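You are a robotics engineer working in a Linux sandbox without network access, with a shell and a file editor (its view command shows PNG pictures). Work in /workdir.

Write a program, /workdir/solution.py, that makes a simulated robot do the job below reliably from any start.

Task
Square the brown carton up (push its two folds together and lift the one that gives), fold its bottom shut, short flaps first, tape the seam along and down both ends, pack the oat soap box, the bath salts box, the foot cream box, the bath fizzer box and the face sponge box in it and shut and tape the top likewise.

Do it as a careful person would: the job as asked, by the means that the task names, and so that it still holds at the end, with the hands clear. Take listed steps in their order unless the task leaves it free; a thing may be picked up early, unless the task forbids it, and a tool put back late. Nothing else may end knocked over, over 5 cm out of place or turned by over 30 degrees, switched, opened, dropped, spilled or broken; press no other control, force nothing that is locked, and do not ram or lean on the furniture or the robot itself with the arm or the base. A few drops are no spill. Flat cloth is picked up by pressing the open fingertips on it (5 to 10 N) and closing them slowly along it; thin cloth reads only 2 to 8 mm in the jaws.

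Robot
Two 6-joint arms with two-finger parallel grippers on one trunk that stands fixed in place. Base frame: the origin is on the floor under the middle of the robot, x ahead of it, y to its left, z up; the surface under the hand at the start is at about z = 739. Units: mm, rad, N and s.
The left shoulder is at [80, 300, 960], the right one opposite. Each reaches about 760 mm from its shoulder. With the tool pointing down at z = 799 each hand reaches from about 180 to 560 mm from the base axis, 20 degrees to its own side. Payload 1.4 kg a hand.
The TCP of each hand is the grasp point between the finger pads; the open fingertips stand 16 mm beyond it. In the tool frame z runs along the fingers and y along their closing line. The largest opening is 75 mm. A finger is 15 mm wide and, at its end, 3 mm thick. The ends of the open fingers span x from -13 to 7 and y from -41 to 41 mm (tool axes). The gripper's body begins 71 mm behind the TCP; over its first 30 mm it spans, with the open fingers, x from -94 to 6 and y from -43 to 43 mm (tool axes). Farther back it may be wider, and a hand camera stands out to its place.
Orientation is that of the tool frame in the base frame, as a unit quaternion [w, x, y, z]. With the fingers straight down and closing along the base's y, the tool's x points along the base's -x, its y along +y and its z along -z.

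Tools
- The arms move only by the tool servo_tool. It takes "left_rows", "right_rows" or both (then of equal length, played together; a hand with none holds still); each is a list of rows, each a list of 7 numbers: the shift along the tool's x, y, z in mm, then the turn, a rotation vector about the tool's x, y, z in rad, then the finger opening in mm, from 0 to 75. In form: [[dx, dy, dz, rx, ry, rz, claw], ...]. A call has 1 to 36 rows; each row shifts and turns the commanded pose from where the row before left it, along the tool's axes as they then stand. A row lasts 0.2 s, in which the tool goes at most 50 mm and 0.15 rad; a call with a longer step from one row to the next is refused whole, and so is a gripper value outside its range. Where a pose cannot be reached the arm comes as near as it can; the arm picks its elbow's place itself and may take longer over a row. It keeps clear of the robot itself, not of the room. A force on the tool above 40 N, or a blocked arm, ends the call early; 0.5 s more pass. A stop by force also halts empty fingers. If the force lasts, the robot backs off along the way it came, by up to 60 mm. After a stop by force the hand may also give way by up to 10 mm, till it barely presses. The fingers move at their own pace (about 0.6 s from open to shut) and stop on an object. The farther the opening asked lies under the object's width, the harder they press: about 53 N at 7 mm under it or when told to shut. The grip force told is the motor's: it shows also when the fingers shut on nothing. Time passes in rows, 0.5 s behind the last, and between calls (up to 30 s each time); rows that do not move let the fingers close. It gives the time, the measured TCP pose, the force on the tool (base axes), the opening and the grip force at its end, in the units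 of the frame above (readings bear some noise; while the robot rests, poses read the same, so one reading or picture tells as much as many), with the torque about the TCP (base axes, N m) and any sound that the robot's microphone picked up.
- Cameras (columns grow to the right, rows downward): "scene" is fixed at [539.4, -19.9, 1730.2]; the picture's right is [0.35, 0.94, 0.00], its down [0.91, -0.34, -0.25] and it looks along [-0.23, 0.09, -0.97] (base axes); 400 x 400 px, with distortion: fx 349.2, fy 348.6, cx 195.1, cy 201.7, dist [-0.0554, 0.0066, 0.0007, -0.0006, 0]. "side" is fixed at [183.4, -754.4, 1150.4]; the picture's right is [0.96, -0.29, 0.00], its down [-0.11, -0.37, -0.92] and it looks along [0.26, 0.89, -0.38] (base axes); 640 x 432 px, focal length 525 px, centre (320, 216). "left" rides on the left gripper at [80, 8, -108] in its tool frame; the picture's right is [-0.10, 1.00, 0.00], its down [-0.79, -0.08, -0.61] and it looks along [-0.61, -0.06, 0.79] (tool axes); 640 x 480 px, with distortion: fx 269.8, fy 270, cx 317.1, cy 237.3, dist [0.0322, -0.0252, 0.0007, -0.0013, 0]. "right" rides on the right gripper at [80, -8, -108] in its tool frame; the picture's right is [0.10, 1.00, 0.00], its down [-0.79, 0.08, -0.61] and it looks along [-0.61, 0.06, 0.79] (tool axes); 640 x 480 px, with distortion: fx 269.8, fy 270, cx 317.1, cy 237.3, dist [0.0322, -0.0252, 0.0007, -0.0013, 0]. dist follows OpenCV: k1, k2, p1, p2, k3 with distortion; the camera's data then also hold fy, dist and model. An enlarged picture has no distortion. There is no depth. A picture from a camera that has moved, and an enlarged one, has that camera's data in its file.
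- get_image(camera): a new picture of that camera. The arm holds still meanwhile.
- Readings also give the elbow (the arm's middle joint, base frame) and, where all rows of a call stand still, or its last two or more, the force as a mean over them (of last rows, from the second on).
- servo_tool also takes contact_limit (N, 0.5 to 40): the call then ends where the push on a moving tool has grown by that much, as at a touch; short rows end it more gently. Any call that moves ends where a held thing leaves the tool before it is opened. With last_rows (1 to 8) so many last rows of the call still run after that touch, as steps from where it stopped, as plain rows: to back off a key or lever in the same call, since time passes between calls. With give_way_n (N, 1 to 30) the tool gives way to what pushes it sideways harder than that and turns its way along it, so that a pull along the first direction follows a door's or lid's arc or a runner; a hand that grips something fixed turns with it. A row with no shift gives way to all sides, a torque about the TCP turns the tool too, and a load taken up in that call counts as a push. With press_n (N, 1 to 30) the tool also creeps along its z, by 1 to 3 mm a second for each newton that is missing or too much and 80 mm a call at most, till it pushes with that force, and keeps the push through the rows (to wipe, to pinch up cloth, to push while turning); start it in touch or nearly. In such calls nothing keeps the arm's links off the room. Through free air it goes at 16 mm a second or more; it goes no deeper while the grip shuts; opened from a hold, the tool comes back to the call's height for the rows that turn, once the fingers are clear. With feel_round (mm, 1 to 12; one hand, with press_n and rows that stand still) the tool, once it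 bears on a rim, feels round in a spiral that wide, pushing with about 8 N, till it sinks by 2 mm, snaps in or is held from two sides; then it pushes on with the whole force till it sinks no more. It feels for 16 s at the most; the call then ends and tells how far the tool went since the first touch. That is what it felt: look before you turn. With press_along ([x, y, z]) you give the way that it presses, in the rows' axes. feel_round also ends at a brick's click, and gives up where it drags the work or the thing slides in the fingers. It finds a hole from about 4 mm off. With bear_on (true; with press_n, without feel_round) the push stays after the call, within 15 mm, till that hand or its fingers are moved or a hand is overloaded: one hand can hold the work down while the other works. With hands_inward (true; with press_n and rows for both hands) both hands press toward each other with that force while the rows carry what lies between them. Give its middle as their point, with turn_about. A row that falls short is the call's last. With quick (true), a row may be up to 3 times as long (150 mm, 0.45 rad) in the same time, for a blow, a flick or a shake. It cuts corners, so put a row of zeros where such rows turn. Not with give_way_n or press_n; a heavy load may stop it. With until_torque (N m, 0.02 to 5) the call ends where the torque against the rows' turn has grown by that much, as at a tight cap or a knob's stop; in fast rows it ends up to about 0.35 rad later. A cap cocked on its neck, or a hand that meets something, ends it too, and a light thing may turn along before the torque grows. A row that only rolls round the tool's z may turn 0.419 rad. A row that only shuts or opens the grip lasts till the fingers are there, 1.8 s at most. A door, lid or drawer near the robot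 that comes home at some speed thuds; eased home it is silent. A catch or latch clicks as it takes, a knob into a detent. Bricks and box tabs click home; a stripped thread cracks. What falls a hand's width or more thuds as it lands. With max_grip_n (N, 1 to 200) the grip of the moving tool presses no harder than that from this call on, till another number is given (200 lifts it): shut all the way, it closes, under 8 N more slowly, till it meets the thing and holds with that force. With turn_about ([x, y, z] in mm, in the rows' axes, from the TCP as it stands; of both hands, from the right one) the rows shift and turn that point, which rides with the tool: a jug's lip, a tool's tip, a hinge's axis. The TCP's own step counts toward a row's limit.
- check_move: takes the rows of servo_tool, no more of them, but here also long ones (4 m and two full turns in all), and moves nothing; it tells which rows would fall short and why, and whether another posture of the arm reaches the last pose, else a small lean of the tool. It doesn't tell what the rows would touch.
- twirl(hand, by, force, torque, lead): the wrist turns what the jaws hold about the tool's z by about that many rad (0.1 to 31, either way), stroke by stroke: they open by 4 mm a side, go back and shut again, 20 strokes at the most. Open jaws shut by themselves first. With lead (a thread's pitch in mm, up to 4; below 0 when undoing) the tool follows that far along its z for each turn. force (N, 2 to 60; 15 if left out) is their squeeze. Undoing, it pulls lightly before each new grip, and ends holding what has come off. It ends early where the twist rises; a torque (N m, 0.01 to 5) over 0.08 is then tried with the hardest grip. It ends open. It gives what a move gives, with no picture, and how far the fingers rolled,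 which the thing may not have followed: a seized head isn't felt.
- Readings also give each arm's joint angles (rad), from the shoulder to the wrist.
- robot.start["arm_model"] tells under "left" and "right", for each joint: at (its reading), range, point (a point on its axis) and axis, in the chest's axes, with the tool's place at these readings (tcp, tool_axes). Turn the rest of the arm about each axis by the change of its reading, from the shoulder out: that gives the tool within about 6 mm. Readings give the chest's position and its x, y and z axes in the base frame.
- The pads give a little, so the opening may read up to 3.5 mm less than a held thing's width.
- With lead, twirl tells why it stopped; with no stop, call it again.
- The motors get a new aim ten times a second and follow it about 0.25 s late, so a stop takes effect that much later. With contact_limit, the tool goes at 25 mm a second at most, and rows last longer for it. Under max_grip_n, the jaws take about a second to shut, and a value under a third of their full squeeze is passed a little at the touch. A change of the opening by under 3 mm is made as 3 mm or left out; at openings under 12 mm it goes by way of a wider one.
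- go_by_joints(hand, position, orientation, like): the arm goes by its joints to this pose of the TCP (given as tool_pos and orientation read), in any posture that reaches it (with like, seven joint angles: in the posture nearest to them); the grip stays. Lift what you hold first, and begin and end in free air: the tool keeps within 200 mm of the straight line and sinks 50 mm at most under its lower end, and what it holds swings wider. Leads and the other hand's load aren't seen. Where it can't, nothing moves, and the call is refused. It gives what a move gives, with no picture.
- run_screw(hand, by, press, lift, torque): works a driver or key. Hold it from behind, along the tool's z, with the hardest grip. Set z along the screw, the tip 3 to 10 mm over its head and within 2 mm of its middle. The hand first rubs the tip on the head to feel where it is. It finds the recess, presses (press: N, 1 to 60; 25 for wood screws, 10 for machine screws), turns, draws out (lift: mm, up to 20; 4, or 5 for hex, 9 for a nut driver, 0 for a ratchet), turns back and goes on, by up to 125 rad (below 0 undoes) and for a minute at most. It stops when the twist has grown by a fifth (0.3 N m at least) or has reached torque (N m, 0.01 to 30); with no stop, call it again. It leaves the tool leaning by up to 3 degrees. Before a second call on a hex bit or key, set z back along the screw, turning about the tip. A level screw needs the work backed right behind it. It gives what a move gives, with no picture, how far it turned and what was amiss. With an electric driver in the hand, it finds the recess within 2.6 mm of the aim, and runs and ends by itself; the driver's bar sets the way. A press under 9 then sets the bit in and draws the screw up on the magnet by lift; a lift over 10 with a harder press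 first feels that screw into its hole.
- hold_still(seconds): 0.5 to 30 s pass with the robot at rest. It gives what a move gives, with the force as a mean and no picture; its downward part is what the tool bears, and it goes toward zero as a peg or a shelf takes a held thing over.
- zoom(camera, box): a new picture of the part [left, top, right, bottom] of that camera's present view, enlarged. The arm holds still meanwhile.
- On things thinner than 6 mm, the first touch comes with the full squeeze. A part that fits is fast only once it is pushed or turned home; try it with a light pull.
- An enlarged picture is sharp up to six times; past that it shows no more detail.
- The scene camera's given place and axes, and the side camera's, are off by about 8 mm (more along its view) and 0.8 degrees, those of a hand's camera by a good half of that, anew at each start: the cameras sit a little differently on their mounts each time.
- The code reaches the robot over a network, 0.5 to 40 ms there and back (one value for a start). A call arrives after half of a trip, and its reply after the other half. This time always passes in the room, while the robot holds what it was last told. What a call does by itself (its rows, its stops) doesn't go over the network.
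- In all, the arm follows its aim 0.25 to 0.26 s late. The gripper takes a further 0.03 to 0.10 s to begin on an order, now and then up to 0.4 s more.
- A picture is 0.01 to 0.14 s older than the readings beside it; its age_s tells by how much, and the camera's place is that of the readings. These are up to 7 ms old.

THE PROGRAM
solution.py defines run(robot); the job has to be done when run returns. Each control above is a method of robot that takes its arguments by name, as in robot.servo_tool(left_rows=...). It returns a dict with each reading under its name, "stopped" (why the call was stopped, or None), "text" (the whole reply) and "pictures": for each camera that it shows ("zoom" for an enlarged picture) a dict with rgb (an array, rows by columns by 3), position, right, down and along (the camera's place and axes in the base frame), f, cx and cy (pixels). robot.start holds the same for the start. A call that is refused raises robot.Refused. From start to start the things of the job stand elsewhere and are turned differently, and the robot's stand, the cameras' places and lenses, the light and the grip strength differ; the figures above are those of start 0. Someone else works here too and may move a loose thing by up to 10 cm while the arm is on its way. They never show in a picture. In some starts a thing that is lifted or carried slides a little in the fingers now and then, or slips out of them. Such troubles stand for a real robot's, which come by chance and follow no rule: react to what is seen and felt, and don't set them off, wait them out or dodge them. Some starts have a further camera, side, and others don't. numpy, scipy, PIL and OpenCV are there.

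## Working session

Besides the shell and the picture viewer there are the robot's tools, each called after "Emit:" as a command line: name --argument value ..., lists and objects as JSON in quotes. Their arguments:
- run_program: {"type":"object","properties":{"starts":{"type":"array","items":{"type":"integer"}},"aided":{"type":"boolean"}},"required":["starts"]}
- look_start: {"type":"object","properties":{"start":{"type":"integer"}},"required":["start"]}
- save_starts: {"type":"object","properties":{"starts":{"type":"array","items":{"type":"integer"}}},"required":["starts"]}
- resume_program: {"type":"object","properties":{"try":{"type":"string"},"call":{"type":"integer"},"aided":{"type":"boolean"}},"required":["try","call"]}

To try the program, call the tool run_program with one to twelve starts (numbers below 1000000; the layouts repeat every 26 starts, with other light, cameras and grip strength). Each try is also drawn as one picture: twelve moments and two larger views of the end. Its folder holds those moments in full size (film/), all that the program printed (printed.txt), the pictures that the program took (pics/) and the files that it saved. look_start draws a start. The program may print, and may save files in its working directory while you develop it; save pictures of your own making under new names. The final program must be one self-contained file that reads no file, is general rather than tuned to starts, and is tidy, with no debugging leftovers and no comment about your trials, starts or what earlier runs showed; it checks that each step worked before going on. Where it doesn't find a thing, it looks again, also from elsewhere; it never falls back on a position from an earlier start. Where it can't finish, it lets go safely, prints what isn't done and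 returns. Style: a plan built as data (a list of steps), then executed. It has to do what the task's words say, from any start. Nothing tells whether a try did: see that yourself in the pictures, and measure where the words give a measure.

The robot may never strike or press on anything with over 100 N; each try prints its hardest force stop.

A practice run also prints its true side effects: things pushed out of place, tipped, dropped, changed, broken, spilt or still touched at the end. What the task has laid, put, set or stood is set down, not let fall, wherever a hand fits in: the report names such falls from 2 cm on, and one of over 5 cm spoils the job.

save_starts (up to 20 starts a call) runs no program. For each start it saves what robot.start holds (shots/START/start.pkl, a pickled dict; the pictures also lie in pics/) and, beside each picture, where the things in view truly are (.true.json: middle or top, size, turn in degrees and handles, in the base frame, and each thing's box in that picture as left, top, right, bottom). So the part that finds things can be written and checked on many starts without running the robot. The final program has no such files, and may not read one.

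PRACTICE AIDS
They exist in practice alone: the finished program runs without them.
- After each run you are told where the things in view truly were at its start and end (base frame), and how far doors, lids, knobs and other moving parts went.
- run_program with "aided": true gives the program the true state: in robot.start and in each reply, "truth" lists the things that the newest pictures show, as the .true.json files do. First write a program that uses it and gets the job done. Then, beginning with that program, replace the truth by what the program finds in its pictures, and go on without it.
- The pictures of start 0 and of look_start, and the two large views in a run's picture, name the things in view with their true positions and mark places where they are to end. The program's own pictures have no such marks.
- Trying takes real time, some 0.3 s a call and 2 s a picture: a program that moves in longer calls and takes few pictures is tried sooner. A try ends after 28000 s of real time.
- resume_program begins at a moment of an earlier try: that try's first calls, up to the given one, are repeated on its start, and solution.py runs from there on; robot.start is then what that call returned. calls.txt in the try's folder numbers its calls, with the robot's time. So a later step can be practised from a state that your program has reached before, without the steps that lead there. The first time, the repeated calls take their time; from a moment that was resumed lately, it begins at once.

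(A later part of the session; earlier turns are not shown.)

```bash
cd /workdir && sed -n 305,335p src/g_job.py && cat src/e_paths.py
```

```text
            self.note("shut", option=(*lags.values(), shut, rig.width("right")), snap=None)  # DEV
            if go(4, 5, 6, wider=wider) < shut - 8:
                go(7, 8, 9, wider=wider)
                go(8, 7, wider=wider, share=0.3)
                go(6, wider=wider, share=0)
                return
            go(3, wider=wider)
        raise Failed("the carton's folds do not give")

    def unfold(self):
        if self.carton.is_flat:
            self.bring(lambda carton: [*squarings(carton)[:2], reachings(lying(carton.flat, 90))],
                       lambda carton: [carton, lying(carton.flat, 98)])
            self.pry(self.reach_folds())
            self.expect(*self.guesses)
            self.rig.withdraw()
            self.see_carton()
        if self.carton.is_flat:
            raise Failed("the carton has fallen flat again")

    def square(self):
        rig, flat = self.rig, self.carton.flat
        self.follow(self.reach_folds(), 2, speed=10)
        self.note("square", snap=None)  # DEV
        onward = overbending(flat, rig.pose("right"))
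        self.follow(onward, 0, 1, speed=6, rest=1)
        rig.shift("left", flat.R @ (-20, 0, 20))
        rig.shift("left", flat.R @ (-110, -40, 130))
        self.follow(onward, 1, 4, speed=10)
        self.note("over", snap=None)  # DEV
        rig.wait(10)
from d_find import *

# ---------------------------------------------------------------- paths of the hands
# Each function gives {hand: [aims]}; the first aim of a path is clear of the work.


def tip_aim(frame, point, R, grip=0, force=ZERO, near=()):
    """An aim for the fingertips, with place, axes and force given in a frame."""
    return Aim(frame @ tip_at(vec(*point), R), grip, frame.R @ force, near)


def leaning(hand, point, lean):
    """Tool axes that point down and lean away from the hand's shoulder."""
    return turn(UP, heading(point - SHOULDER * (1, SIDE[hand], 1))) @ turn(EY, -lean) @ DOWN


def sliding(body, course, hand, point, out, force, roll, lean, tilt):
    """One of two fingertips that lead a body through some poses; it bears on a point of a side."""
    def aim(at, gap, lift, push):
        normal = at.R @ out
        R = turn(np.cross(UP, normal) + 1e-9, tilt) @ leaning(hand, at @ point, lean) @ turn(UP, roll)
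        near = [body._replace(pose=at @ course[0].inverse() @ body.pose)]
        return Aim(tip_at(at @ point + gap * normal + lift * UP, R), 0, -push * normal, near)

    first = [aim(course[0], *step) for step in ((30, 50, 0), (12, 0, 0), (5, 0, 0), (0, 0, 2))]
    last = [aim(course[-1], *step) for step in ((12, 0, 0), (30, 50, 0))]
    return {hand: first + [aim(at, 0, 0, force) for at in course] + last}


def squaring(carton, hand, along, lean, ahead, crease=9):
    """Down beside both folds, into them, up with the right one, and on till the carton is square.

    While it is flat, one right fingertip stands on the table and the other is as high as the crease;
    once it has opened, the right fingers straddle the fold and open with it. The left ones slide up
    to their fold nearly upright, as a leaning tip would dig in, and then lean away from the rising wall.
    """
    table, start = carton.flat @ Pose((8 * carton.is_flat - 75, along, -7)), 90 - carton.skew
    first, down = (19, -4 * UP) if carton.is_flat else (5, ZERO)

    def aim(s, point, force=ZERO, angle=0):
        slant = np.interp(angle, (35, 70), (10, lean)) if s > 0 else -lean
        R = axes(vec(sin(slant), ahead + angle / 400, -cos(slant)), -EY)
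        wide = crease / sin(lean) - 4 if carton.is_flat else np.interp(max(angle, start), (35, 50, 90), (34, 39, 56))
        grip = round(wide) * (s < 0)
        beside = vec(cos(lean), 0, -sin(lean)) if carton.is_flat else vec(-cos(lean), 0, 0.2 - sin(lean))
        return tip_aim(table, point + grip / 2 * beside, R, grip, force)

    def corner(angle):
        return vec(112 + 150 * cos(angle), 0, 4 + 150 * sin(angle))

    def squeeze(angle):
        return np.interp(angle, (30, 50, 70, 90), (first, 8, 5.5, 4.5)) * unit(corner(angle) + (110, 0, -4))

    fold, other, push = vec(-113, 0, 2), corner(start) + (1, 0, -2), squeeze(start)
    angles = np.maximum((10, 22, 35, 50, 70, 90), start)
    if hand == "left":
        return [aim(1, fold + (-20, 0, 70)), aim(1, fold - 17 * EX, -3 * UP), aim(1, fold, vec(5, 0, -2)),
                aim(1, fold, push * EX - 3 * UP), *(aim(1, fold, squeeze(a) * EX - 2 * UP, a) for a in angles)]
    return [aim(-1, other + (12, 0, 70)), aim(-1, other - down + vec(16, 0, 4) * (not carton.is_flat), down),
            aim(-1, other - down, down - 2 * unit(push)), aim(-1, other - down, down - push),
            *(aim(-1, corner(a), -squeeze(a), a) for a in angles)]


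def overbending(flat, square):
    """Press the raised corner on, far past square, so that the creases set."""
    def aim(angle, down, left, lift=0):
        shift = flat.R @ (150 * cos(angle), 0, 150 * sin(angle) - 150 + lift)
        return Aim(square + shift, None, -flat.R @ (left, 0, down))

    return {"right": [aim(92, 15, 3), aim(105, 14, 2), aim(120, 10, 2), aim(136, 9, 2.5, 5),
                      *(aim(angle, 0, 0, 8) for angle in (135, 120, 105, 90)), aim(80, 0, 0, 60)]}


def flap_grasp(hinge, bend, swing, flip):
    """The tool pose that holds a flap by its faces; its hinge runs along x, with y into the carton."""
    z = turn(EY, swing) @ -UP
    return hinge @ Pose(ZERO, turn(EX, -bend)) @ Pose(62 * UP, axes(z, flip * np.cross(z, EY)))


def standing(first, last, hand, swing, flip, stages=6):
    """Take the upper long flap of the lying carton and tip it up about its far foot edge."""
    def aim(pose, bend, grip):
        return Aim(flap_grasp(pose @ Pose((0, -77, 51)), bend, swing, flip), grip)

    before = aim(first + -15 * UP, -22, 70)._replace(near=Carton(first + -15 * UP, (0, 0, 0, -22)).panels()[4:8])
    edge = Pose((0, 79, -BRIM))
    path = [Aim(before.pose + first.R @ (0, -17, 42), 70), before, aim(first, -22, 20), aim(first, -22, 0)]
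    for t in np.linspace(0, 1, stages + 1)[1:]:
        place = (first @ edge).toward(last @ edge, min(1, 1.5 * t)).p
        path.append(aim(Pose(place, first.toward(last, t).R) @ edge.inverse(), max(-22, 44 * t - 44), 0))
    return {hand: path + [Aim(path[-1].pose.back(55), 40)]}


def creasing(carton, side, hand, swing, flip, along):
    """Pinch a short flap and turn it in, which breaks its crease with no push on the carton."""
    hinge, start = carton.pose @ level(112 * side, 0, 47, 90 * side) @ Pose(along * EX), carton.flaps[1 - side]
    near = [panel for k, panel in enumerate(carton.panels()[4:8]) if k != 1 - side]

    def aim(bend, grip, off=0):
        return Aim(flap_grasp(hinge, bend, swing, flip).back(off) + off / 3 * UP, grip, ZERO, near)

    return {hand: [aim(start, 50, 36), aim(start, 50), aim(start, 0), aim(25, 0), aim(48, 0), aim(28, 0),
                   aim(28, 40), aim(28, 40, 36)]}


def short_folding(carton, hand, ahead, twist):
    """The fingertips press a creased short flap far in."""
    s, path, near = SIDE[hand], [], Carton(carton.pose).panels()[5:8:2]
    for angle in np.maximum((10, 35, 60, 80, 100, 120, 140), carton.flaps[1 - s] - 15):
        z = np.tan(np.radians([-s * 36, -np.interp(angle, (30, 100), (ahead, 0)), -45]))
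        out, normal = vec(-s * sin(angle), 0, cos(angle)), vec(s * cos(angle), 0, sin(angle))
        path.append(tip_aim(carton.top, vec(110 * s, 0, -4) + 55 * out + 6 * normal, turn(UP, twist) @ axes(z, s * EX),
                            0, -min(6, 3 * len(path)) * normal, near))
    return {hand: [Aim(path[0].pose.back(35), 0), *path]}


def ridge(R):
    """The edge of the shut fingers that faces -x: its angle from upright, and its run in y for each mm of that slope."""
    corners = np.array([(x, y, -87) for x in (-78, 6) for y in (-18, 18)]) @ R.T
    return max((heading((z, -x)), y / math.hypot(x, z)) for x, y, z in corners)


ROOFS = [(R, *ridge(R)) for R in TURNS if 56 < ridge(R)[0] < 68 and abs(ridge(R)[1]) < 1.5]


def long_folding(carton, side, along, hand, roof):
    """Fold one long flap in under the sloping side of the fingers, which keep clear of the other."""
    R, slope, run = roof
    hinge = carton.top @ level(along, 77 * side, 0, 90 * side)
    other = carton.top @ Pose((0, -77 * side, 0), turn(EX, -side * carton.flaps[2 + side])) @ Pose(37 * UP)
    near = [Block(other, vec(110, 2, 38)), Block(carton.pose, vec(114, 79, 47))]

    def aim(angle, force):
        out, face = vec(-sin(angle), 0, cos(angle)), max(angle, slope)
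        point, normal = 45 * out, vec(cos(face), 0, sin(face))
        if angle < slope:
            point = 75 * out + np.interp(angle, (0, 55), (20, 30)) * vec(sin(slope), 0, -cos(slope))
        return tip_aim(hinge, point + 5 * normal - 22 * run * EY, R, 0, -force * unit(normal + 0.7 * UP),
                       near if angle < 80 else near[:1])

    path = [aim(*step) for step in ((0, 0), (15, 10), (35, 9), (55, 7), (70, 9), (88, 13), (60, 0))]
    return {hand: [Aim(path[0].pose + 60 * UP, 0), *path, Aim(path[-1].pose + hinge.R @ (25, 0, 70), 0)]}


def holding(carton, lean):
    """One open finger on each long flap presses both shut."""
    top, middle = carton.top, np.clip(37.5 * (sin(carton.flaps[3]) - sin(carton.flaps[1])), -6, 6)
    R = axes(vec(-sin(lean), 0, -cos(lean)), EX)
    course = ((1, 100, 75, 0), (1, 66, 75, 0), (1, 45, 75, 3), (0.5, 25, 65, 8), (0, 4, 50, 17))
    return {"left": [tip_aim(top, (55, share * middle, z), R, grip, -force * UP)
                     for share, z, grip, force in course]}


def steadying(top, R, along):
    """The left fingertips press on the far edge of the shut carton, beside the gun's way."""
    near = [Block(top @ Pose(-51 * UP), vec(114, 79, 52))]
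    course = (((along, -105, 50), 0), ((along, -56, 20), 0), ((along, -56, 5), 15))
    return {"left": [tip_aim(top, point, R, 0, -force * UP, near) for point, force in course]}


GUN_BALLS = np.array([(0, 0, z, 13) for z in (-18, 0, 18)] + [(-12, 22, z, 10) for z in (-18, 18)]
                     + [(HUB[0] + 29 * cos(a), HUB[1] + 29 * sin(a), 0, 28) for a in range(0, 360, 45)]
                     + [(-45, 12, 0, 26)] + [(x, HANDLE[1], 0, 17) for x in range(-170, -290, -28)], float)


def gun_grasp(lean, flip):
    return Pose((-202 - 9 * flip, HANDLE[1], 0), axes(vec(sin(lean), 0, -cos(lean)), -flip * EX))


TAPING_GRASP = gun_grasp(8, -1)


Stroke = namedtuple("Stroke", "first last normal")
Stroke.__doc__ = "A run of the roller's middle between two (x, z, lean of the gun) over a face of the carton."
STRIP = [Stroke((-126, -48, 5), (-126, -6, 5), -EX), Stroke((-102, 15, 5), (-10, 15, 5), UP),
         Stroke((-18, 15, 5), (103, 15, 56), UP), Stroke((126, -12, 56), (126, -48, 56), EX)]
READY, TEAR = vec(-156, -54, 5), vec(150, 45, 56)


def gun_aim(top, place, grasp=TAPING_GRASP, force=ZERO):
    x, z, lean = place
    gun = Pose((x, 0, z), axes(EY, vec(-sin(lean), 0, -cos(lean))))
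    return Aim(top @ gun @ grasp, 0, top.R @ force)


Slot = namedtuple("Slot", "side under gap depth")
Slot.__doc__ = """Where a box goes: toward which long wall, and on which other box;
how far over that it is let go, and how far down its sides the fingers reach."""
SLOTS = {"bath salts box": Slot(-1, None, 10, 26), "oat soap box": Slot(1, None, 12, 21),
         "foot cream box": Slot(0, None, 14, 16), "face sponge box": Slot(-1, "bath salts box", 7, 19),
         "bath fizzer box": Slot(1, "oat soap box", 7, 24)}
FLOOR, BRIM = -45, 126
PACKER = "left"
GENTLY = 28


def facings(half):
    """The turns of the tool over a box in which the jaws span it."""
    return [yaw for yaw in (0, 180, 90, 270) if half[0 if yaw % 180 else 1] < 30]


def gift_grasp(half, slot, facing, tilt, cant=0, twist=0):
    """The tool pose on a box, tilted about the jaws' line, which may be canted and twisted."""
    R = turn(UP, twist) @ turn(EX, cant) @ turn(EY, tilt) @ axes(-UP, EX)
    along, depth = (-1.4 * tilt, slot.depth) if abs(tilt) < 10 and not cant else ((8 + abs(twist) / 3) * sin(tilt), half[2] + 1)
    return level(0, 0, 0, facing) @ tip_at(vec(along, 0, half[2] - depth), R)


def squared(grasp):
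    """A grasp after the shutting jaws have turned the thing square to them."""
    line = grasp.R[:, 1]
    return Pose(ZERO, Rotation.from_rotvec(np.cross(line, np.round(0.7 * line))).as_matrix()) @ grasp


def load(name, half, grasp):
    """The load that the tape gun is, or a box of this half size."""
    thing = grasp.inverse()
    if name in GIFTS:
        corners = thing @ np.array(list(itertools.product(*zip(8 - half, half - 8))))
        return Load((name,), grasp, np.column_stack([corners, np.full(8, 10)]), 1, thing.p, TIP)
    balls = np.column_stack([thing @ GUN_BALLS[:, :3], GUN_BALLS[:, 3]])
    return Load((name, "handle"), grasp, balls, 4.6, thing @ (-125, 45, -3), thing.p)


def entering(carton, pose, hang, entry):
    """Down between the flaps to a tool pose in the carton; over them the tool leans outward by entry."""
    near = [Block(at, half + (2, 3, 0)) for at, half in carton.panels()[:8]]

    def aim(z, inward, lean):
        at = carton.pose @ (pose + (0, -inward * pose.p[1], z - pose.p[2]))
        return Aim(Pose(at.p, leaning(PACKER, at.p, lean) @ leaning(PACKER, at.p, 0).T @ at.R), 0, ZERO, near)

    return {PACKER: [aim(BRIM + hang + 22, 0.3, entry), aim(BRIM - 5, 0.3, 0.6 * entry),
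                     aim(BRIM - 55, 0.3, 0.15 * entry), aim(pose.p[2] + 28, 0, 0), aim(pose.p[2], 0, 0)]}


def placing(carton, half, slot, base, lean, tilt, yaw, entry):
    box = Pose((0, slot.side * (24 + 1.15 * lean), FLOOR + base + slot.gap + half[2]),
               turn(EX, slot.side * lean) @ turn(UP, yaw))
    return entering(carton, box @ gift_grasp(half, slot, 0, tilt), 2 * half[2] + half[0] * sin(entry), entry)


def spreading(carton, across, yaw, entry):
    """The shut fingers go down between the two outer boxes."""
    return entering(carton, tip_at(vec(0, across, FLOOR + 23), turn(UP, yaw) @ DOWN), 20, entry)
```

```bash
cd /workdir && cat src/f_bench.py
```

```text
from e_paths import *

# ---------------------------------------------------------------- what is on the table

SURVEY = [(-0.03, 0.13, 2.53, -0.35, 1.13, 1.62), (-0.01, 0.46, 1.95, 0.53, 0.68, 1.43),
          (1.0, 0.56, 0.96, 1.33, 1.82, 1.69), (0.84, 0.83, 0.83, 1.18, 1.72, -0.83),
          (0.89, -0.08, 2.62, 0, 2.41, -1.8), (0.24, 0.25, 1.26, 1.36, 1.21, -1.45)]
EASY = 0.25
MOVES = [vec(*move) for move in itertools.product(range(-270, 181, 30), range(-240, 241, 40), range(-80, 81, 8))]
NUDGES = [vec(*move) for move in itertools.product((0, 15, -15), (0, 10, -10, 20, -20), (0, 4, -4))]
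Ways = namedtuple("Ways", "make options load", defaults=(NO_LOAD,))
Ways.__doc__ = "The paths make(*option) that would do a thing, with this load in the right hand."


def ways(make, *choices, load=NO_LOAD):
    return Ways(make, list(itertools.product(*choices)), load)


def together(left, right, match=lambda a, b: True):
    options = [pair for pair in itertools.product(left.options, right.options) if match(*pair)]
    return Ways(lambda a, b: {**left.make(*a), **right.make(*b)}, options)


def inside(block, area):
    """How far a block keeps from the edges of the one that it stands on."""
    at = area.pose.inverse() @ block.pose
    return (area.half - np.abs(at.p) - np.abs(at.R) @ block.half)[:2].min()


class Bench:
    """Keeps track of the things on the table, and chooses places and paths among them."""

    def __init__(self, robot):
        self.rig = Rig(robot)
        self.eyes = Eyes(self.rig)
        self.table = self.height = self.carton = self.gun = self.gun_home = None
        self.guesses, self.packed = [], {}

    def note(self, *what, **how):  # DEV
        pass  # DEV

    def survey(self):
        rig, eyes, height = self.rig, self.eyes, 739
        rig.blocks = {"table": Block(Pose((900, 0, 750)), vec(750, 1200, 80)),
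                      "leaflet": Block(Pose((800, 0, 850)), vec(240, 900, 400)),
                      "wall": Block(Pose((400, 580, 1000)), vec(900, 200, 900))}
        rig.park("right", "left")
        views = [eyes.look("scene", vec(520, y, height), 560) for y in (-330, 0, 330)]
        more = []
        for h, target in (("left", vec(470, 330, height)), ("right", vec(430, -520, height))):
            for q in SURVEY:
                rig.travel(h, Aim(tool_pose(h, q), 75))
                more.append(eyes.look(h))
            eyes.peer(h, target, 390)
            views.append(eyes.look(h))
            rig.park(h)
            views.append(eyes.look(h))
        self.height = eyes.calibrate(views + more, height)
        self.note("survey", views=views + more)  # DEV
        self.table = table = find_table(views + more, self.height)
        rig.blocks = {"table": table, "leaflet": find_leaflet(views, table),
                      "wall": Block(table.pose @ Pose((0, table.half[1] + 200, 0)), vec(1500, 200, 1500))}
        self.take_inventory(views)

    def take_inventory(self, views):
        blocks, table = self.rig.blocks, self.table
        self.gun = table.pose @ Pose(table.half * (0, -0.8, 1))
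        self.see_gun(views)
        self.gun_home = self.gun
        blocks["tape tray"] = find_tray(views, (170, 335, 12), self.gun @ Pose((-140, 50, -29)))
        spots = [spot(views, name, table, 22, 30, self.screens()) for name in GIFTS]
        places = [place for place, amount in spots if amount > 0.3]
        middle = np.median(places or [table.pose @ (table.half * (-0.5, 0.6, 1)) + 22 * UP], 0)
        close = self.eyes.watch(middle, hands=["left"])
        blocks["gift tray"] = tray = find_tray(views + close, (190, 280, 12), Pose(middle - 16 * UP))
        for name in GIFTS:
            blocks[name] = Block(tray.pose, GIFTS[name] / 2)
            self.see_gift(name, views + close)
        x, y, _ = (tray.pose.p + self.gun @ HANDLE) / 2
        self.guesses = [lying(level(x, y, self.height + 7, heading(self.gun @ HUB - tray.pose.p)), 0)]
        self.see_carton(views)

    def screens(self):
        return [block for name, block in self.rig.blocks.items()
                if name in ("leaflet", "tape gun", "handle", "carton")]

    def seek(self, what, find, place, views):
        """Find a thing in the given views, else in new ones of its place, else of those beside it."""
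        places = [place + y * self.table.pose.R[:, 1] for y in (0, 130, -130)]
        for views in itertools.chain([views] if views else [], map(self.eyes.watch, places)):
            found = find(views, NEAR) or find(views, FAR)
            self.note(what, views=views, found=found)  # DEV
            if found:
                return found
        raise Failed("the %s is not to be seen" % what)

    def see_gun(self, views=None):
        def find(views, reach):
            return find_gun(views, self.table, self.gun if self.gun_home and reach == NEAR else None)
        self.mark("tape gun", self.seek("tape gun", find, self.gun @ HUB, views))

    def see_gift(self, name, views=None):
        blocks = self.rig.blocks
        x, y, _ = place = blocks[name].pose.p
        sizes = [np.roll(2 * blocks[name].half, k) for k in range(1 if views else 3)]

        def find(views, reach):
            area = self.table if reach == FAR else Block(Pose((x, y, self.height)), vec(130, 130, 0))
            return find_gift(views, area, name, sizes, blocks["gift tray"], self.screens())
        blocks[name] = self.seek(name, find, place, views)

    def see(self, name, views=None):
        """Find the tape gun or a box again; gives its pose."""
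        if name in GIFTS:
            self.see_gift(name, views)
        else:
            self.see_gun(views)
        return self.place(name)

    def place(self, name):
        return self.rig.blocks[name].pose if name in GIFTS else self.gun

    def mark(self, name, pose):
        blocks = self.rig.blocks
        if name in GIFTS:
            blocks[name] = blocks[name]._replace(pose=pose)
        else:
            self.gun = pose
            blocks[name] = Block(pose @ Pose((-75, 51, 0)), vec(87, 64, 29))
            blocks["handle"] = Block(pose @ Pose(HANDLE), vec(63, 11, 16))

    def see_packed(self, name, box, views):
        """Note where a box lies in the carton's frame, if its edges show near where it should."""
        frame, walls = self.carton.pose, self.carton.panels()[:8]
        pose, support = Tracer(views, None, walls).locate(solid(2 * box.half), frame @ box.pose, 24, range(-12, 13, 4), 4)
        self.note(name, views=views, found=pose, option=support)  # DEV
        if support < 0.45:
            raise Failed("the %s does not show in the carton" % name)
        self.packed[name] = box._replace(pose=frame.inverse() @ pose)
        self.rig.blocks.pop(name, None)

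    def see_lost(self, name):
        """Look for a box in the carton, and else beside it."""
        carton, sizes = self.carton, [np.roll(GIFTS[name], k) for k in range(3)]
        self.eyes.peer(PACKER, carton.pose.p, 380, (0, 25))
        views = [self.eyes.look(PACKER), *self.eyes.watch(carton.pose.p)]
        floor = Block(carton.pose @ Pose((FLOOR + self.base(name) - 7) * UP), vec(100, 65, 0))
        box = find_gift(views, floor, name, sizes, None, carton.panels()[:8])
        self.note(name, views=views, found=box)  # DEV
        if box:
            self.packed[name] = box._replace(pose=carton.pose.inverse() @ box.pose)
            self.rig.blocks.pop(name, None)
        else:
            self.see_gift(name)

    def base(self, name):
        """How high over the carton's floor a box is to rest."""
        under = self.packed.get(SLOTS[name].under)
        return 2 * under.half[2] if under else 0

    def see_load(self, hand, pivot=ZERO, swing=6):
        """Measure how a load has shifted in the fingers, and swung about a point of the tool's frame."""
        arm, tool = self.rig.arms[hand], self.rig.pose(hand)
        name, view = arm.load.names[0], self.eyes.look(hand)
        view.free[:] = np.inf
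        half = self.rig.blocks[name].half

        def held(x):
            return tool @ Pose(pivot + x[:3], turn(EY, x[3])) @ Pose(-pivot) @ arm.load.grasp.inverse()

        if name in GIFTS:
            x = Tracer([view], name).refine(lambda x: [Block(held(x), half)], (7, 1, 2, swing))
        else:
            x = fit_reel(view, held, (7, 1.5, 0, swing))
        arm.load = load(name, half, held(x * (1, 0, 1, 1)).inverse() @ tool)
        self.note("load", option=tuple(x.round(1)), views=[view])  # DEV
        return norm(x[:3])

    def see_carton(self, views=None):
        """Find the carton in whichever of the guessed states fits best."""
        def find(views, reach):
            tracer = Tracer(views)
            for yaw in (0, 90, -90, 180) if reach == FAR and self.guesses[0].below else [0]:
                fits = [find_carton(tracer, guess.moved((0, 0, yaw)), reach) for guess in self.guesses]
                carton, support = max(fits, key=lambda fit: fit[1])
                self.supports = [fit[1] for fit in fits]  # DEV
                if support > 0.48:
                    return carton.at(carton.pose) if yaw else carton
        self.expect(self.seek("carton", find, self.guesses[0].pose.p, views))

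    def expect(self, carton, *others):
        self.carton, self.guesses = carton, [carton, *others]
        self.rig.blocks["carton"] = carton.bounds()

    def rate(self, ways, ignore=(), **limits):
        """The ease of the best of some ways, its option and its paths."""
        arm = self.rig.arms["right"]
        held, arm.load = arm.load, ways.load
        best = self.rig.best(ways.make, ways.options, ("carton", "other arm", *ignore), **limits)
        arm.load = held
        return best

    def choose(self, purpose, ways, ignore=(), enough=EASY + 0.1):
        """The option and the paths of the best of some ways."""
        ease, option, paths = self.rate(ways, ignore, least=-0.15, enough=enough)
        self.note(purpose, ease=ease, option=option)  # DEV
        if not paths:
            raise Failed("the arms have no room for " + purpose)
        return option, paths

    def room(self, block, own=("carton",), overhang=0):
        """How far a block on the table is from the table's edge and from other things."""
        points = stretches([block]).mean(1)
        balls = np.column_stack([points, np.zeros(len(points))])
        others = [Block(b.pose, b.half + 60 * UP * (name != "leaflet"))
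                  for name, b in self.rig.blocks.items() if name not in ("table", *own)]
        return min(inside(block, self.table) + overhang, *(block_gap(balls, other) for other in others + ROBOT_BLOCKS))

    def spots(self, name, half, wish):
        """The free poses on its tray and on the table for a thing's foot, those near a wish first."""
        tray, table = "gift tray" if name in GIFTS else "tape tray", self.table
        block = self.rig.blocks[tray]
        places = [(block.pose @ Pose((x, y, 1)), tray) for x in (0, -30, 30) for y in range(-100, 101, 25)]
        places += [(table.pose @ Pose(table.half * (-1, 0, 1) + (x, y, 0)), None)
                   for x in range(75, 400, 45) for y in range(-520, 521, 26)]
        for place, under in sorted(places, key=lambda spot: norm((spot[0].p - wish)[:2]) + 150 * (not spot[1]))[:180]:
            for yaw in range(0, 360, 15):
                foot = Block(place @ level(*half * UP, yaw), half)
                if (not under or inside(foot, block) > 20) and self.room(foot, (name, "handle", under)) > 25:
                    yield foot.pose

    def station(self, carton, needs, space=lambda carton: [carton]):
        """A place near a carton's with room for space(carton), where needs(carton) can be done."""
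        def cost(move):
            return 0.08 * move.any() + norm(move * (1, 1, 2)) / 3000 + max(0, 410 - carton.pose.p[0] - move[0]) / 1500

        overhang = 45 if carton.below else 0 if carton.is_upright else 55
        best, chosen, found = -0.4, ZERO, carton
        for moves in (MOVES, NUDGES):
            for move in sorted((chosen + move for move in moves), key=cost):
                least = best + cost(move)
                if least >= EASY:
                    break
                moved = carton.moved(move)
                ease = min(EASY, *(self.room(state.bounds(), overhang=overhang) / 80 for state in space(moved)))
                for need in needs(carton.at(moved.pose)) if ease > least else ():
                    ease = min(ease, self.rate(need, ["table"], enough=ease, least=least)[0])
                    if ease <= least:
                        break
                if ease > least:
                    best, chosen, found = ease - cost(move), move, moved
        self.note("station", ease=best, option=(*found.pose.p[:2], heading(found.pose.R[:, 0]), apart(found.pose, carton.pose)))  # DEV
        return found
```

```bash
cd /workdir && cat src/b_motion.py
```

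```text
from a_geometry import *

# ---------------------------------------------------------------- motion

Aim = namedtuple("Aim", "pose grip force near", defaults=(None, ZERO, ()))
Aim.__doc__ = """A tool pose, the finger opening, the force to put on the work there,
and the blocks that nothing but shut fingertips may touch."""
Load = namedtuple("Load", "names grasp balls weight centre contact")
Load.__doc__ = """What a hand carries: the names of its blocks, the tool's pose on it, and in the
tool frame the balls that fill it, its weight's centre and the point that does the work."""
NO_LOAD = Load((), Pose(), np.zeros((0, 4)), 0, ZERO, TIP)
DOWN = axes(-UP, -EX)
TURNS = [turn(UP, way) @ turn(EY, -lean) @ turn(UP, roll - way) @ DOWN
         for lean in range(0, 76, 15)
         for way in np.linspace(0, 360, max(1, round(22 * sin(lean))), endpoint=False)
         for roll in range(0, 360, 30)]
PARKED = vec(0.1, -0.7, 2.1, 1.15, 1.57, 0)


def tip_at(point, R):
    return Pose(point - R @ TIP, R)


def shifted(path, by):
    return [aim._replace(pose=aim.pose + by) for aim in path]


class Arm:
    """One arm. Its poses are true ones; its joint angles and its command are the motors'."""

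    def __init__(self, hand):
        self.hand = hand
        self.base, self.offsets = Pose(), np.zeros(6)
        self.aim = self.command = None
        self.load, self.push, self.astray = NO_LOAD, ZERO, False

    def pose_at(self, q):
        return self.base @ tool_pose(self.hand, q + self.offsets)

    def solve(self, pose):
        """Joint angles for a pose, and how far (rad) they are from any limit."""
        q, margin = joints(self.hand, self.base.inverse() @ pose)
        q -= self.offsets
        return q, min(margin, *(q - JOINT_LOW).tolist(), *(JOINT_HIGH - q).tolist())

    def joints(self):
        return self.solve(self.aim.pose)[0]

    def yielding(self, aim):
        """The joint angles under whose command the soft joints come to rest at the aim."""
        q = self.solve(aim.pose)[0]
        torque = joint_torque(self.hand, q + self.offsets, self.load.contact, aim.force)
        torque += joint_torque(self.hand, q + self.offsets, self.load.centre, UP * self.load.weight)
        return np.clip(q + torque / JOINT_STIFFNESS, JOINT_LOW, JOINT_HIGH)

    def balls(self, q, grip=None):
        grip = self.aim.grip if grip is None else grip
        carried = np.vstack([hand_balls(self.hand, grip), self.load.balls])
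        balls = arm_balls(self.hand, np.atleast_2d(q) + self.offsets, carried)
        balls[..., :3] = self.base @ balls[..., :3]
        return balls


class Rig:
    """The robot, its last readings and the blocks that its arms keep clear of."""

    def __init__(self, robot):
        self.robot = robot
        self.reading = robot.start
        self.arms = {h: Arm(h) for h in SIDE}
        self.blocks = {}
        self.sounds = []
        self.random = np.random.default_rng(0)
        self.take_stock()

    def take_stock(self, *hands):
        """Take the measured poses for the commanded ones."""
        for h in hands or SIDE:
            arm = self.arms[h]
            arm.command, arm.astray = self.read_pose(h), bool(hands)
            arm.aim = Aim(self.pose(h), 0 if arm.load.weight else min(75, max(0, self.width(h))))

    def read_pose(self, hand):
        w, x, y, z = self.reading[hand + "_orientation"]
        return Pose(self.reading[hand + "_tool_pos"], Rotation.from_quat([x, y, z, w]).as_matrix())

    def angles(self, hand):
        return joints(hand, self.read_pose(hand))[0]

    def pose(self, hand):
        return self.arms[hand].pose_at(self.angles(hand))

    def width(self, hand):
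        return self.reading[hand + "_width"]

    def force(self, hand):
        return vec(*self.reading.get(hand + "_mean force", self.reading[hand + "_force"]))

    def wait(self, seconds):
        self.reading = self.robot.hold_still(seconds=seconds)

    def move(self, paths, speed=25, rest=0):
        """Lead the hands through lists of aims, together, at so many mm a row."""
        paths = {h: [p] if isinstance(p, Aim) else p for h, p in paths.items()}
        tracks = {h: [self.arms[h].aim] for h in paths}
        for i in range(max(map(len, paths.values()))):
            legs, count = {}, 1
            for h, path in paths.items():
                a, b = tracks[h][-1], path[min(i, len(path) - 1)]
                legs[h] = a, b
                contact = self.arms[h].load.contact
                count = max(count, norm(b.pose.p - a.pose.p) / speed, norm(b.force - a.force) / 4,
                            norm(b.pose @ contact - a.pose @ contact) / speed,
                            norm(turn_vector(a.pose.R.T @ b.pose.R)) / min(0.13, speed / 150))
            count = int(np.ceil(count - 1e-6))
            for h, (a, b) in legs.items():
                pivot = Pose(self.arms[h].load.contact)
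                tracks[h] += [Aim((a.pose @ pivot).toward(b.pose @ pivot, t) @ pivot.inverse(),
                                  a.grip if b.grip is None else b.grip,
                                  a.force + (b.force - a.force) * t)
                              for t in np.arange(1, count + 1) / count]
        steps = [{h: track[k] for h, track in tracks.items()}
                 for k in range(1, len(tracks[next(iter(tracks))]))]
        self.play(steps + steps[-1:] * rest)

    def play(self, steps, **options):
        rows, origins = {h: [] for h in steps[0]}, []
        for k, step in enumerate(steps):
            commands = {h: tool_pose(h, self.arms[h].yielding(aim)) for h, aim in step.items()}
            jumps = [self.arms[h].command.inverse() @ c for h, c in commands.items()]
            count = 1 + int(max(max(norm(j.p) / 49, norm(turn_vector(j.R)) / 0.147) for j in jumps))
            origins += [k] * count
            for h, aim in step.items():
                arm = self.arms[h]
                first = arm.command
                for t in np.arange(1, count + 1) / count:
                    command = first.toward(commands[h], t)
                    row = arm.command.inverse() @ command
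                    rows[h].append([float(v) for v in (*row.p, *turn_vector(row.R), aim.grip)])
                    arm.command, arm.aim, arm.push = command, aim, aim.force
        aims = {h: arm.aim for h, arm in self.arms.items()}
        for k in range(0, len(origins), 36):
            self.reading = self.robot.servo_tool(**{h + "_rows": r[k:k + 36] for h, r in rows.items()}, **options)
            self.sounds += re.findall(r"\w+", str(self.reading.get("heard", "")))
            trouble = self.reading["stopped"]
            for h, arm in self.arms.items():
                arm.astray |= h + " hand out of reach" in self.reading["text"]
                if arm.load.weight and (self.width(h) < 12 or h + " hand): the held thing left" in str(trouble)):
                    trouble, arm.load = "the %s has slipped from the fingers" % arm.load.names[0], NO_LOAD
            if self.reading["stopped"]:
                self.take_stock()
            if idle := re.search(r"row (\d+).*the held thing left", str(trouble)):
                return self.play([{**aims, **step} for step in steps[origins[k + int(idle[1]) - 1]:]], **options)
            if trouble:
                raise Failed(trouble)

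    def resync(self, hand):
        """After a row that fell short, bring the robot's command back to the one kept here."""
        arm = self.arms[hand]
        if arm.astray:
            x, y, z, w = Rotation.from_matrix(arm.command.R).as_quat().tolist()
            try:
                self.reading = self.robot.go_by_joints(hand=hand, position=arm.command.p.tolist(),
                                                       orientation=[w, x, y, z])
                arm.astray = False
            except self.robot.Refused:
                self.take_stock(hand)

    def shift(self, hand, by, **options):
        aim = self.arms[hand].aim
        self.move({hand: Aim(aim.pose + by, aim.grip)}, **options)

    def grip(self, hand, opening, force=200):
        self.play([{hand: self.arms[hand].aim._replace(grip=opening)}] * 3, max_grip_n=force)

    def lag(self, hand, aim):
        contact = self.arms[hand].load.contact
        return aim.pose @ contact - self.pose(hand) @ contact

    def steer(self, hand, path, speed, limit=20):
        """Follow a path aim by aim, making up for where the soft arm comes to rest; gives the last lag."""
        trim = ZERO
        for aim in path:
            self.move({hand: aim._replace(pose=aim.pose + trim)}, speed, rest=1)
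            lag = self.lag(hand, aim)
            if norm(lag) > limit:
                raise Failed("the %s hand has met something on its way" % hand)
            trim = np.clip(trim + 0.7 * lag, -8, 8)
        return lag

    def lead(self, paths, speed):
        """Follow paths with a thing between both hands' tips, squeezing along the line between them."""
        trims, swing = {h: ZERO for h in SIDE}, np.eye(3)
        for pair in zip(*(paths[h] for h in SIDE)):
            aims = dict(zip(SIDE, pair))
            self.move({h: aim._replace(pose=aim.pose + trims[h], force=swing @ aim.force)
                       for h, aim in aims.items()}, speed, rest=1)
            lags = {h: self.lag(h, aim) * (1, 1, 0) for h, aim in aims.items()}
            line = pair[0].pose @ TIP - pair[1].pose @ TIP
            askew = lags["left"] - lags["right"]
            trims = {h: np.clip(trims[h] + 0.5 * (lags[h] - s * unit(line) * (askew @ unit(line)) / 2), -30, 30)
                     for h, s in SIDE.items()}
            swing = turn(UP, heading(line - askew) - heading(line))
            self.lags = getattr(self, "lags", [])[-20:] + ["%d,%d/%d,%d" % (*lags["left"][:2], *lags["right"][:2])]  # DEV
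            if max(map(norm, lags.values())) > 45 or askew @ unit(line) > 24:
                raise Failed("the fingertips have slipped")

    def gaps(self, hand, q, grip=None, ignore=()):
        """Clearance (mm) of the arm at each of the joint angles."""
        balls = self.arms[hand].balls(q, grip)
        ignore = (*ignore, *self.arms[hand].load.names)
        blocks = ROBOT_BLOCKS + [b for name, b in self.blocks.items() if name not in ignore]
        gaps = [block_gap(balls, block) for block in blocks]
        gaps.append(block_gap(balls[:, :-LINK_BALLS], Block(Pose(SHOULDER * (1, SIDE[hand], 1)), vec(55, 55, 55))))
        if "other arm" not in ignore:
            other = self.arms[OTHER[hand]]
            gaps.append(ball_gap(balls, other.balls(other.joints())) - 10)
        return np.min(gaps, 0)

    def ease(self, paths, ignore=(), beat=-np.inf):
        """How easily the paths can be followed; below zero they cannot."""
        score, angles = 1, {}
        for h, path in paths.items():
            angles[h] = []
            for aim in path:
                q, margin = self.arms[h].solve(aim.pose)
                score = min(score, margin - 0.05)
                if score <= beat:
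                    return score
                angles[h].append(q)
        for h, path in paths.items():
            for aim, q in zip(path, angles[h]):
                if aim.near and score > beat:
                    balls = self.arms[h].balls(q, aim.grip)[:, 0 if aim.grip else FINGERTIP_BALLS:]
                    score = min(score, *(block_gap(balls, block)[0] / 25 for block in aim.near))
        if score <= beat:
            return score
        grips = {h: max(a.grip or 0 for a in path) for h, path in paths.items()}
        commands = {h: [self.arms[h].yielding(aim) if aim.force.any() else q for aim, q in zip(path, angles[h])]
                    for h, path in paths.items()}
        balls = {h: self.arms[h].balls(angles[h] + commands[h], grips[h]) for h in paths}
        if len(paths) == 2:
            ignore = (*ignore, "other arm")
            score = min(score, (ball_gap(*balls.values()).min() - 8) / 50)
        for h in paths:
            score = min(score, self.gaps(h, angles[h], grips[h], ignore).min() / 60,
                        block_gap(balls[h], ROBOT_BLOCKS[0]).min() / 40)
        return score

    def best(self, make, options, ignore=(), enough=np.inf, least=-np.inf):
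        """The easiest of the paths that make(*option) gives: (ease, option, paths)."""
        best = (least, None, None)
        for option in options:
            paths = make(*option)
            score = self.ease(paths, ignore, best[0]) if paths else least
            if score > best[0]:
                best = (score, option, paths)
            if score >= enough:
                break
        return best

    def route(self, hand, goal, grip, ignore):
        """Joint angles that lead from the arm's aim to the goal through free air."""
        first = self.arms[hand].joints()
        ends = np.array([first, goal])
        weight = vec(450, 450, 400, 250, 200, 130) + 150 * bool(self.arms[hand].load.weight > 3)
        end_gaps = self.gaps(hand, ends, grip, ignore)

        def free(a, b, room):
            q = np.linspace(a, b, int(norm((b - a) * weight) / 20) + 2)
            away = norm((q[:, None] - ends) * weight)
            needed = np.minimum(room, (end_gaps - 3 + 0.1 * away).min(1))
            return all((self.gaps(hand, q[k::3], grip, ignore) >= needed[k::3]).all()
                       for k in (1, 0, 2)[:len(q)])

        def length(way):
            return norm(np.diff(way, axis=0) * weight).sum()

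        low, high = JOINT_LOW + vec(.2, .8, .5, .1, .25, .1), JOINT_HIGH - vec(.2, .2, .1, .1, .25, .1)
        for room, spread in ((35, 0.5), (25, 0.8), (15, 1.2), (8, 1.2)):
            ways = [ends]
            for _ in range(300):
                size = spread * self.random.uniform(0.2, 1)
                common = self.random.normal(0, size, 6)
                shares = [(0.5,), (0.1, 0.9), (0, 1), (0.1,), (0.9,)][self.random.integers(5)]
                vias = [first + (goal - first) * t + common + self.random.normal(0, size / 3, 6)
                        for t in shares]
                ways.append(np.array([first, *np.clip(vias, low, high), goal]))
            for way in sorted(ways, key=length):
                if all(free(a, b, room) for a, b in zip(way, way[1:])):
                    return way
        raise Failed("no free way for the %s arm" % hand)

    def travel(self, hand, aim, ignore=(), speed=40):
        """Go to an aim round everything known."""
        self.resync(hand)
        grip = self.arms[hand].aim.grip if aim.grip is None else aim.grip
        way = self.route(hand, self.arms[hand].solve(aim.pose)[0], grip, ignore)
        path = []
        for a, b in zip(way, way[1:]):
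            line = np.linspace(a, b, 9)
            p, R, _ = forward(hand, line)
            rows = max(norm(np.diff(p + R @ self.arms[hand].load.contact, axis=0)).max() / speed,
                       norm(np.diff(p, axis=0)).max() / speed,
                       norm(turn_vector(np.swapaxes(R[:-1], 1, 2) @ R[1:])).max() / 0.125,
                       np.abs(b - a).max() / 8 / 0.2) * 8.4
            path += [Aim(self.arms[hand].pose_at(q), grip) for q in np.linspace(a, b, int(rows) + 2)[1:]]
            path.append(path[-1])
        self.move({hand: path}, speed)
        self.resync(hand)

    def park(self, *hands):
        for h in hands or SIDE:
            if norm(self.arms[h].joints() - PARKED) > 0.02:
                self.travel(h, Aim(self.arms[h].pose_at(PARKED)))

    def withdraw(self):
        """Ease off whatever the hands press on, and raise them till they are clear."""
        paths = {}
        for h, arm in self.arms.items():
            paths[h] = [Aim(arm.aim.pose + -15 * arm.push / max(norm(arm.push), 1), arm.aim.grip)]
            while len(paths[h]) < 11 and self.gaps(h, arm.solve(paths[h][-1].pose)[0], None, ["other arm"]) < 15:
                higher = paths[h][-1].pose.back(8) + 14 * UP
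                if arm.solve(higher)[1] < 0:
                    break
                paths[h].append(Aim(higher, arm.aim.grip))
        self.move(paths, 12)
```

```bash
cd /workdir && sed -n 1,330p src/d_find.py | sed -n '/^class Carton/,/^def find_gift/p' | head -170; cat dev/devjob.py
```

```text
class Carton(namedtuple("Carton", "pose flaps below skew", defaults=((0,) * 4, 0, 0))):
    """The carton. Its x runs along the long walls, its z to the end that is worked on.

    The flaps there go round from +x (short, long, short, long), in degrees inward;
    below is the angle of those at the other end, and skew how far it is from square.
    """

    @property
    def top(self):
        return self.pose @ Pose(51 * UP)

    @property
    def flat(self):
        """The pose that the lying carton would have if it were pressed flat."""
        return self.pose @ lying(Pose(), 90 - self.skew).pose.inverse()

    @property
    def is_flat(self):
        return self.skew == 90

    @property
    def is_upright(self):
        return self.pose.R[2, 2] > 0.9
import sys,traceback,contextlib; sys.path.insert(0,'/workdir/dev')
from dbg import *
from g_job import *
def short(o):
    if isinstance(o,Pose): return '%d,%d/%d'%(*o.p[:2],heading(o.R[:,0]))
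    if isinstance(o,(tuple,list)): return '('+' '.join(short(x) for x in o)+')'
    if isinstance(o,np.ndarray): return str(o[:,2].round(1)) if o.ndim==2 else str(o.round())
    return '%.3g'%o if isinstance(o,float) else str(o)
def compare(s,what,f):
    T=s.rig.robot.T; I=lambda v:','.join('%d'%round(x) for x in v)
    if not f: return 'NOTHING '+I(100*np.array(s.supports if what=='carton' else []))
    P=getattr(f,'pose',f); o='%s az%d'%(I(P.p[:2]),heading(P.R[:,0]))+(' sk%.1f f%s q%s'%(f.skew,I(f.flaps),I(100*np.array(s.supports))) if what=='carton' else '')
    try:
        if what=='carton':
            c=true_carton(T,1 if f.below else -1); return o+' | err %s a%.1f sk%.1f f%s'%(I(P.p-c.pose.p),wrap(heading(P.R[:,0])-heading(c.pose.R[:,0])),c.skew,I(np.nan_to_num(c.flaps,nan=-99)))
        if what=='tape gun': t=T['red tape gun']; return o+' | err %s a%.1f'%(I(P@(-233,33,0)-t['handles'][0]),wrap(heading(P.R[:,0])-t['yaw']))
        t=T['brown carton' if 'flat' in what else what]; return o+' | err %s a%.1f'%(I(P@(-75*('flat' in what),0,0)-t['centre']),wrap(heading(P.R[:,0])-t['yaw'],90))
    except Exception: return o
class Dev(Job):
    def __init__(s,robot):
        spy=Spy(robot); old=spy.saved()
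        if old: s.__dict__.update(old); s.rig.robot=spy; s.rig.reading=spy.start; s.rig.sounds=[]; s.__dict__.setdefault('packed',{}); s.__dict__.setdefault('guesses',[s.carton]); s.rig.blocks.pop('gun',0) and s.mark('tape gun',s.gun)
        else:
            Job.__init__(s,spy); s.rig.cams={c:dict(p,rgb=np.zeros(np.shape(p['rgb'])[:2]+(1,),np.uint8)) for c,p in spy.start['pictures'].items() if c=='side'}
        def keep():
            s.rig.reading={k:v for k,v in s.rig.reading.items() if k!='pictures'}; return s.__dict__
        spy.keep=keep; s.t0=time.time()
        if DRY: robot.rig=s.rig; robot.job=s
    def note(s,what,ease=None,option=None,views=None,**k):
        if ease is not None or option is not None: print(' ',what,'' if ease is None else '%.2f'%ease,short(option),'cpu%d'%(time.time()-s.t0) if DRY else '',flush=True)
        if 'failed' in k:
            if not DRY:
                print('  tips',*[s.carton.top.inverse()@(s.rig.pose(h)@TIP) for h in SIDE if s.carton],[f.lineno for f in traceback.extract_tb(sys.exc_info()[2]) if 'g_job' in f.filename]); snap(s.rig,'#%d'%s.rig.robot.n,SIDE,s.carton and s.carton.pose.p)
                views=[s.eyes.look('scene',s.carton and s.carton.pose.p),*map(s.eyes.look,SIDE)]
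            s.left-=1
            if not s.left: raise Stop()
        if DRY: return
        if 'snap' in k: snap(s.rig,'#%d %s'%(s.rig.robot.n,what),[h for h,a in s.rig.arms.items() if a.aim.grip<70],k['snap'])
        if 'inside' in k:
            T=s.rig.robot.T; s.seenT={**getattr(s,'seenT',{}),**T}
            try: c=true_carton(T,1).pose
            except Exception: c=s.carton.pose+vec(-2,0,-1)
            print('   in:',*['%s %s %d'%(n.split()[1],(c.inverse()@T[n]['centre']).round().astype(int),wrap(T[n].get('yaw',0)-heading(c.R[:,0]),180)) for n in GIFTS if n in T and norm(c.p-T[n]['centre'])<120])
        if 'found' in k: print('   saw',what,compare(s,what,k['found']),flush=True)
        if views:
            with open('views.pkl','ab') as f: pickle.dump((what,views,s.rig.robot.T,s.carton,s.height,s.rig.blocks,{h:s.rig.pose(h) for h in SIDE}),f)
    def do(s,first=0,last=None,tries=4):
        first=first or s.rig.robot.step
        if last and last<0: last=first-last
        for k,step in list(enumerate(PLAN))[first:last]:
            s.rig.wait(.5); print('== %d %s (%.0f s, #%d)'%(k,' '.join(step.goal.split()[:4]),s.rig.reading['clock'],s.rig.robot.n),flush=True); s.rig.robot.save(True); s.left=tries
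            if not s.attempt(step): print('GIVEN UP'); break
        if last is None: s.attempt(Step('clear',Job.let_go))
        s.rig.wait(.5); s.rig.robot.save(True)
class Stop(Exception): pass
def logged(robot,*a):
    with open('log.txt','w') as f, contextlib.redirect_stdout(f):
        try: Dev(robot).do(*a)
        except Stop: print('STOPPED')
        except Exception: print('CRASH',traceback.format_exc()[-500:].replace('\n','|'))
    L=open('log.txt').read().splitlines(); k=''
    for l in L:
        if l.startswith('=='): k=l.split()[1]
        elif l and l[0] not in ' #': print('[%s]'%k,l if 'CRASH' in l else l.split(': ',1)[-1][:70])
    print('last step',k)
```

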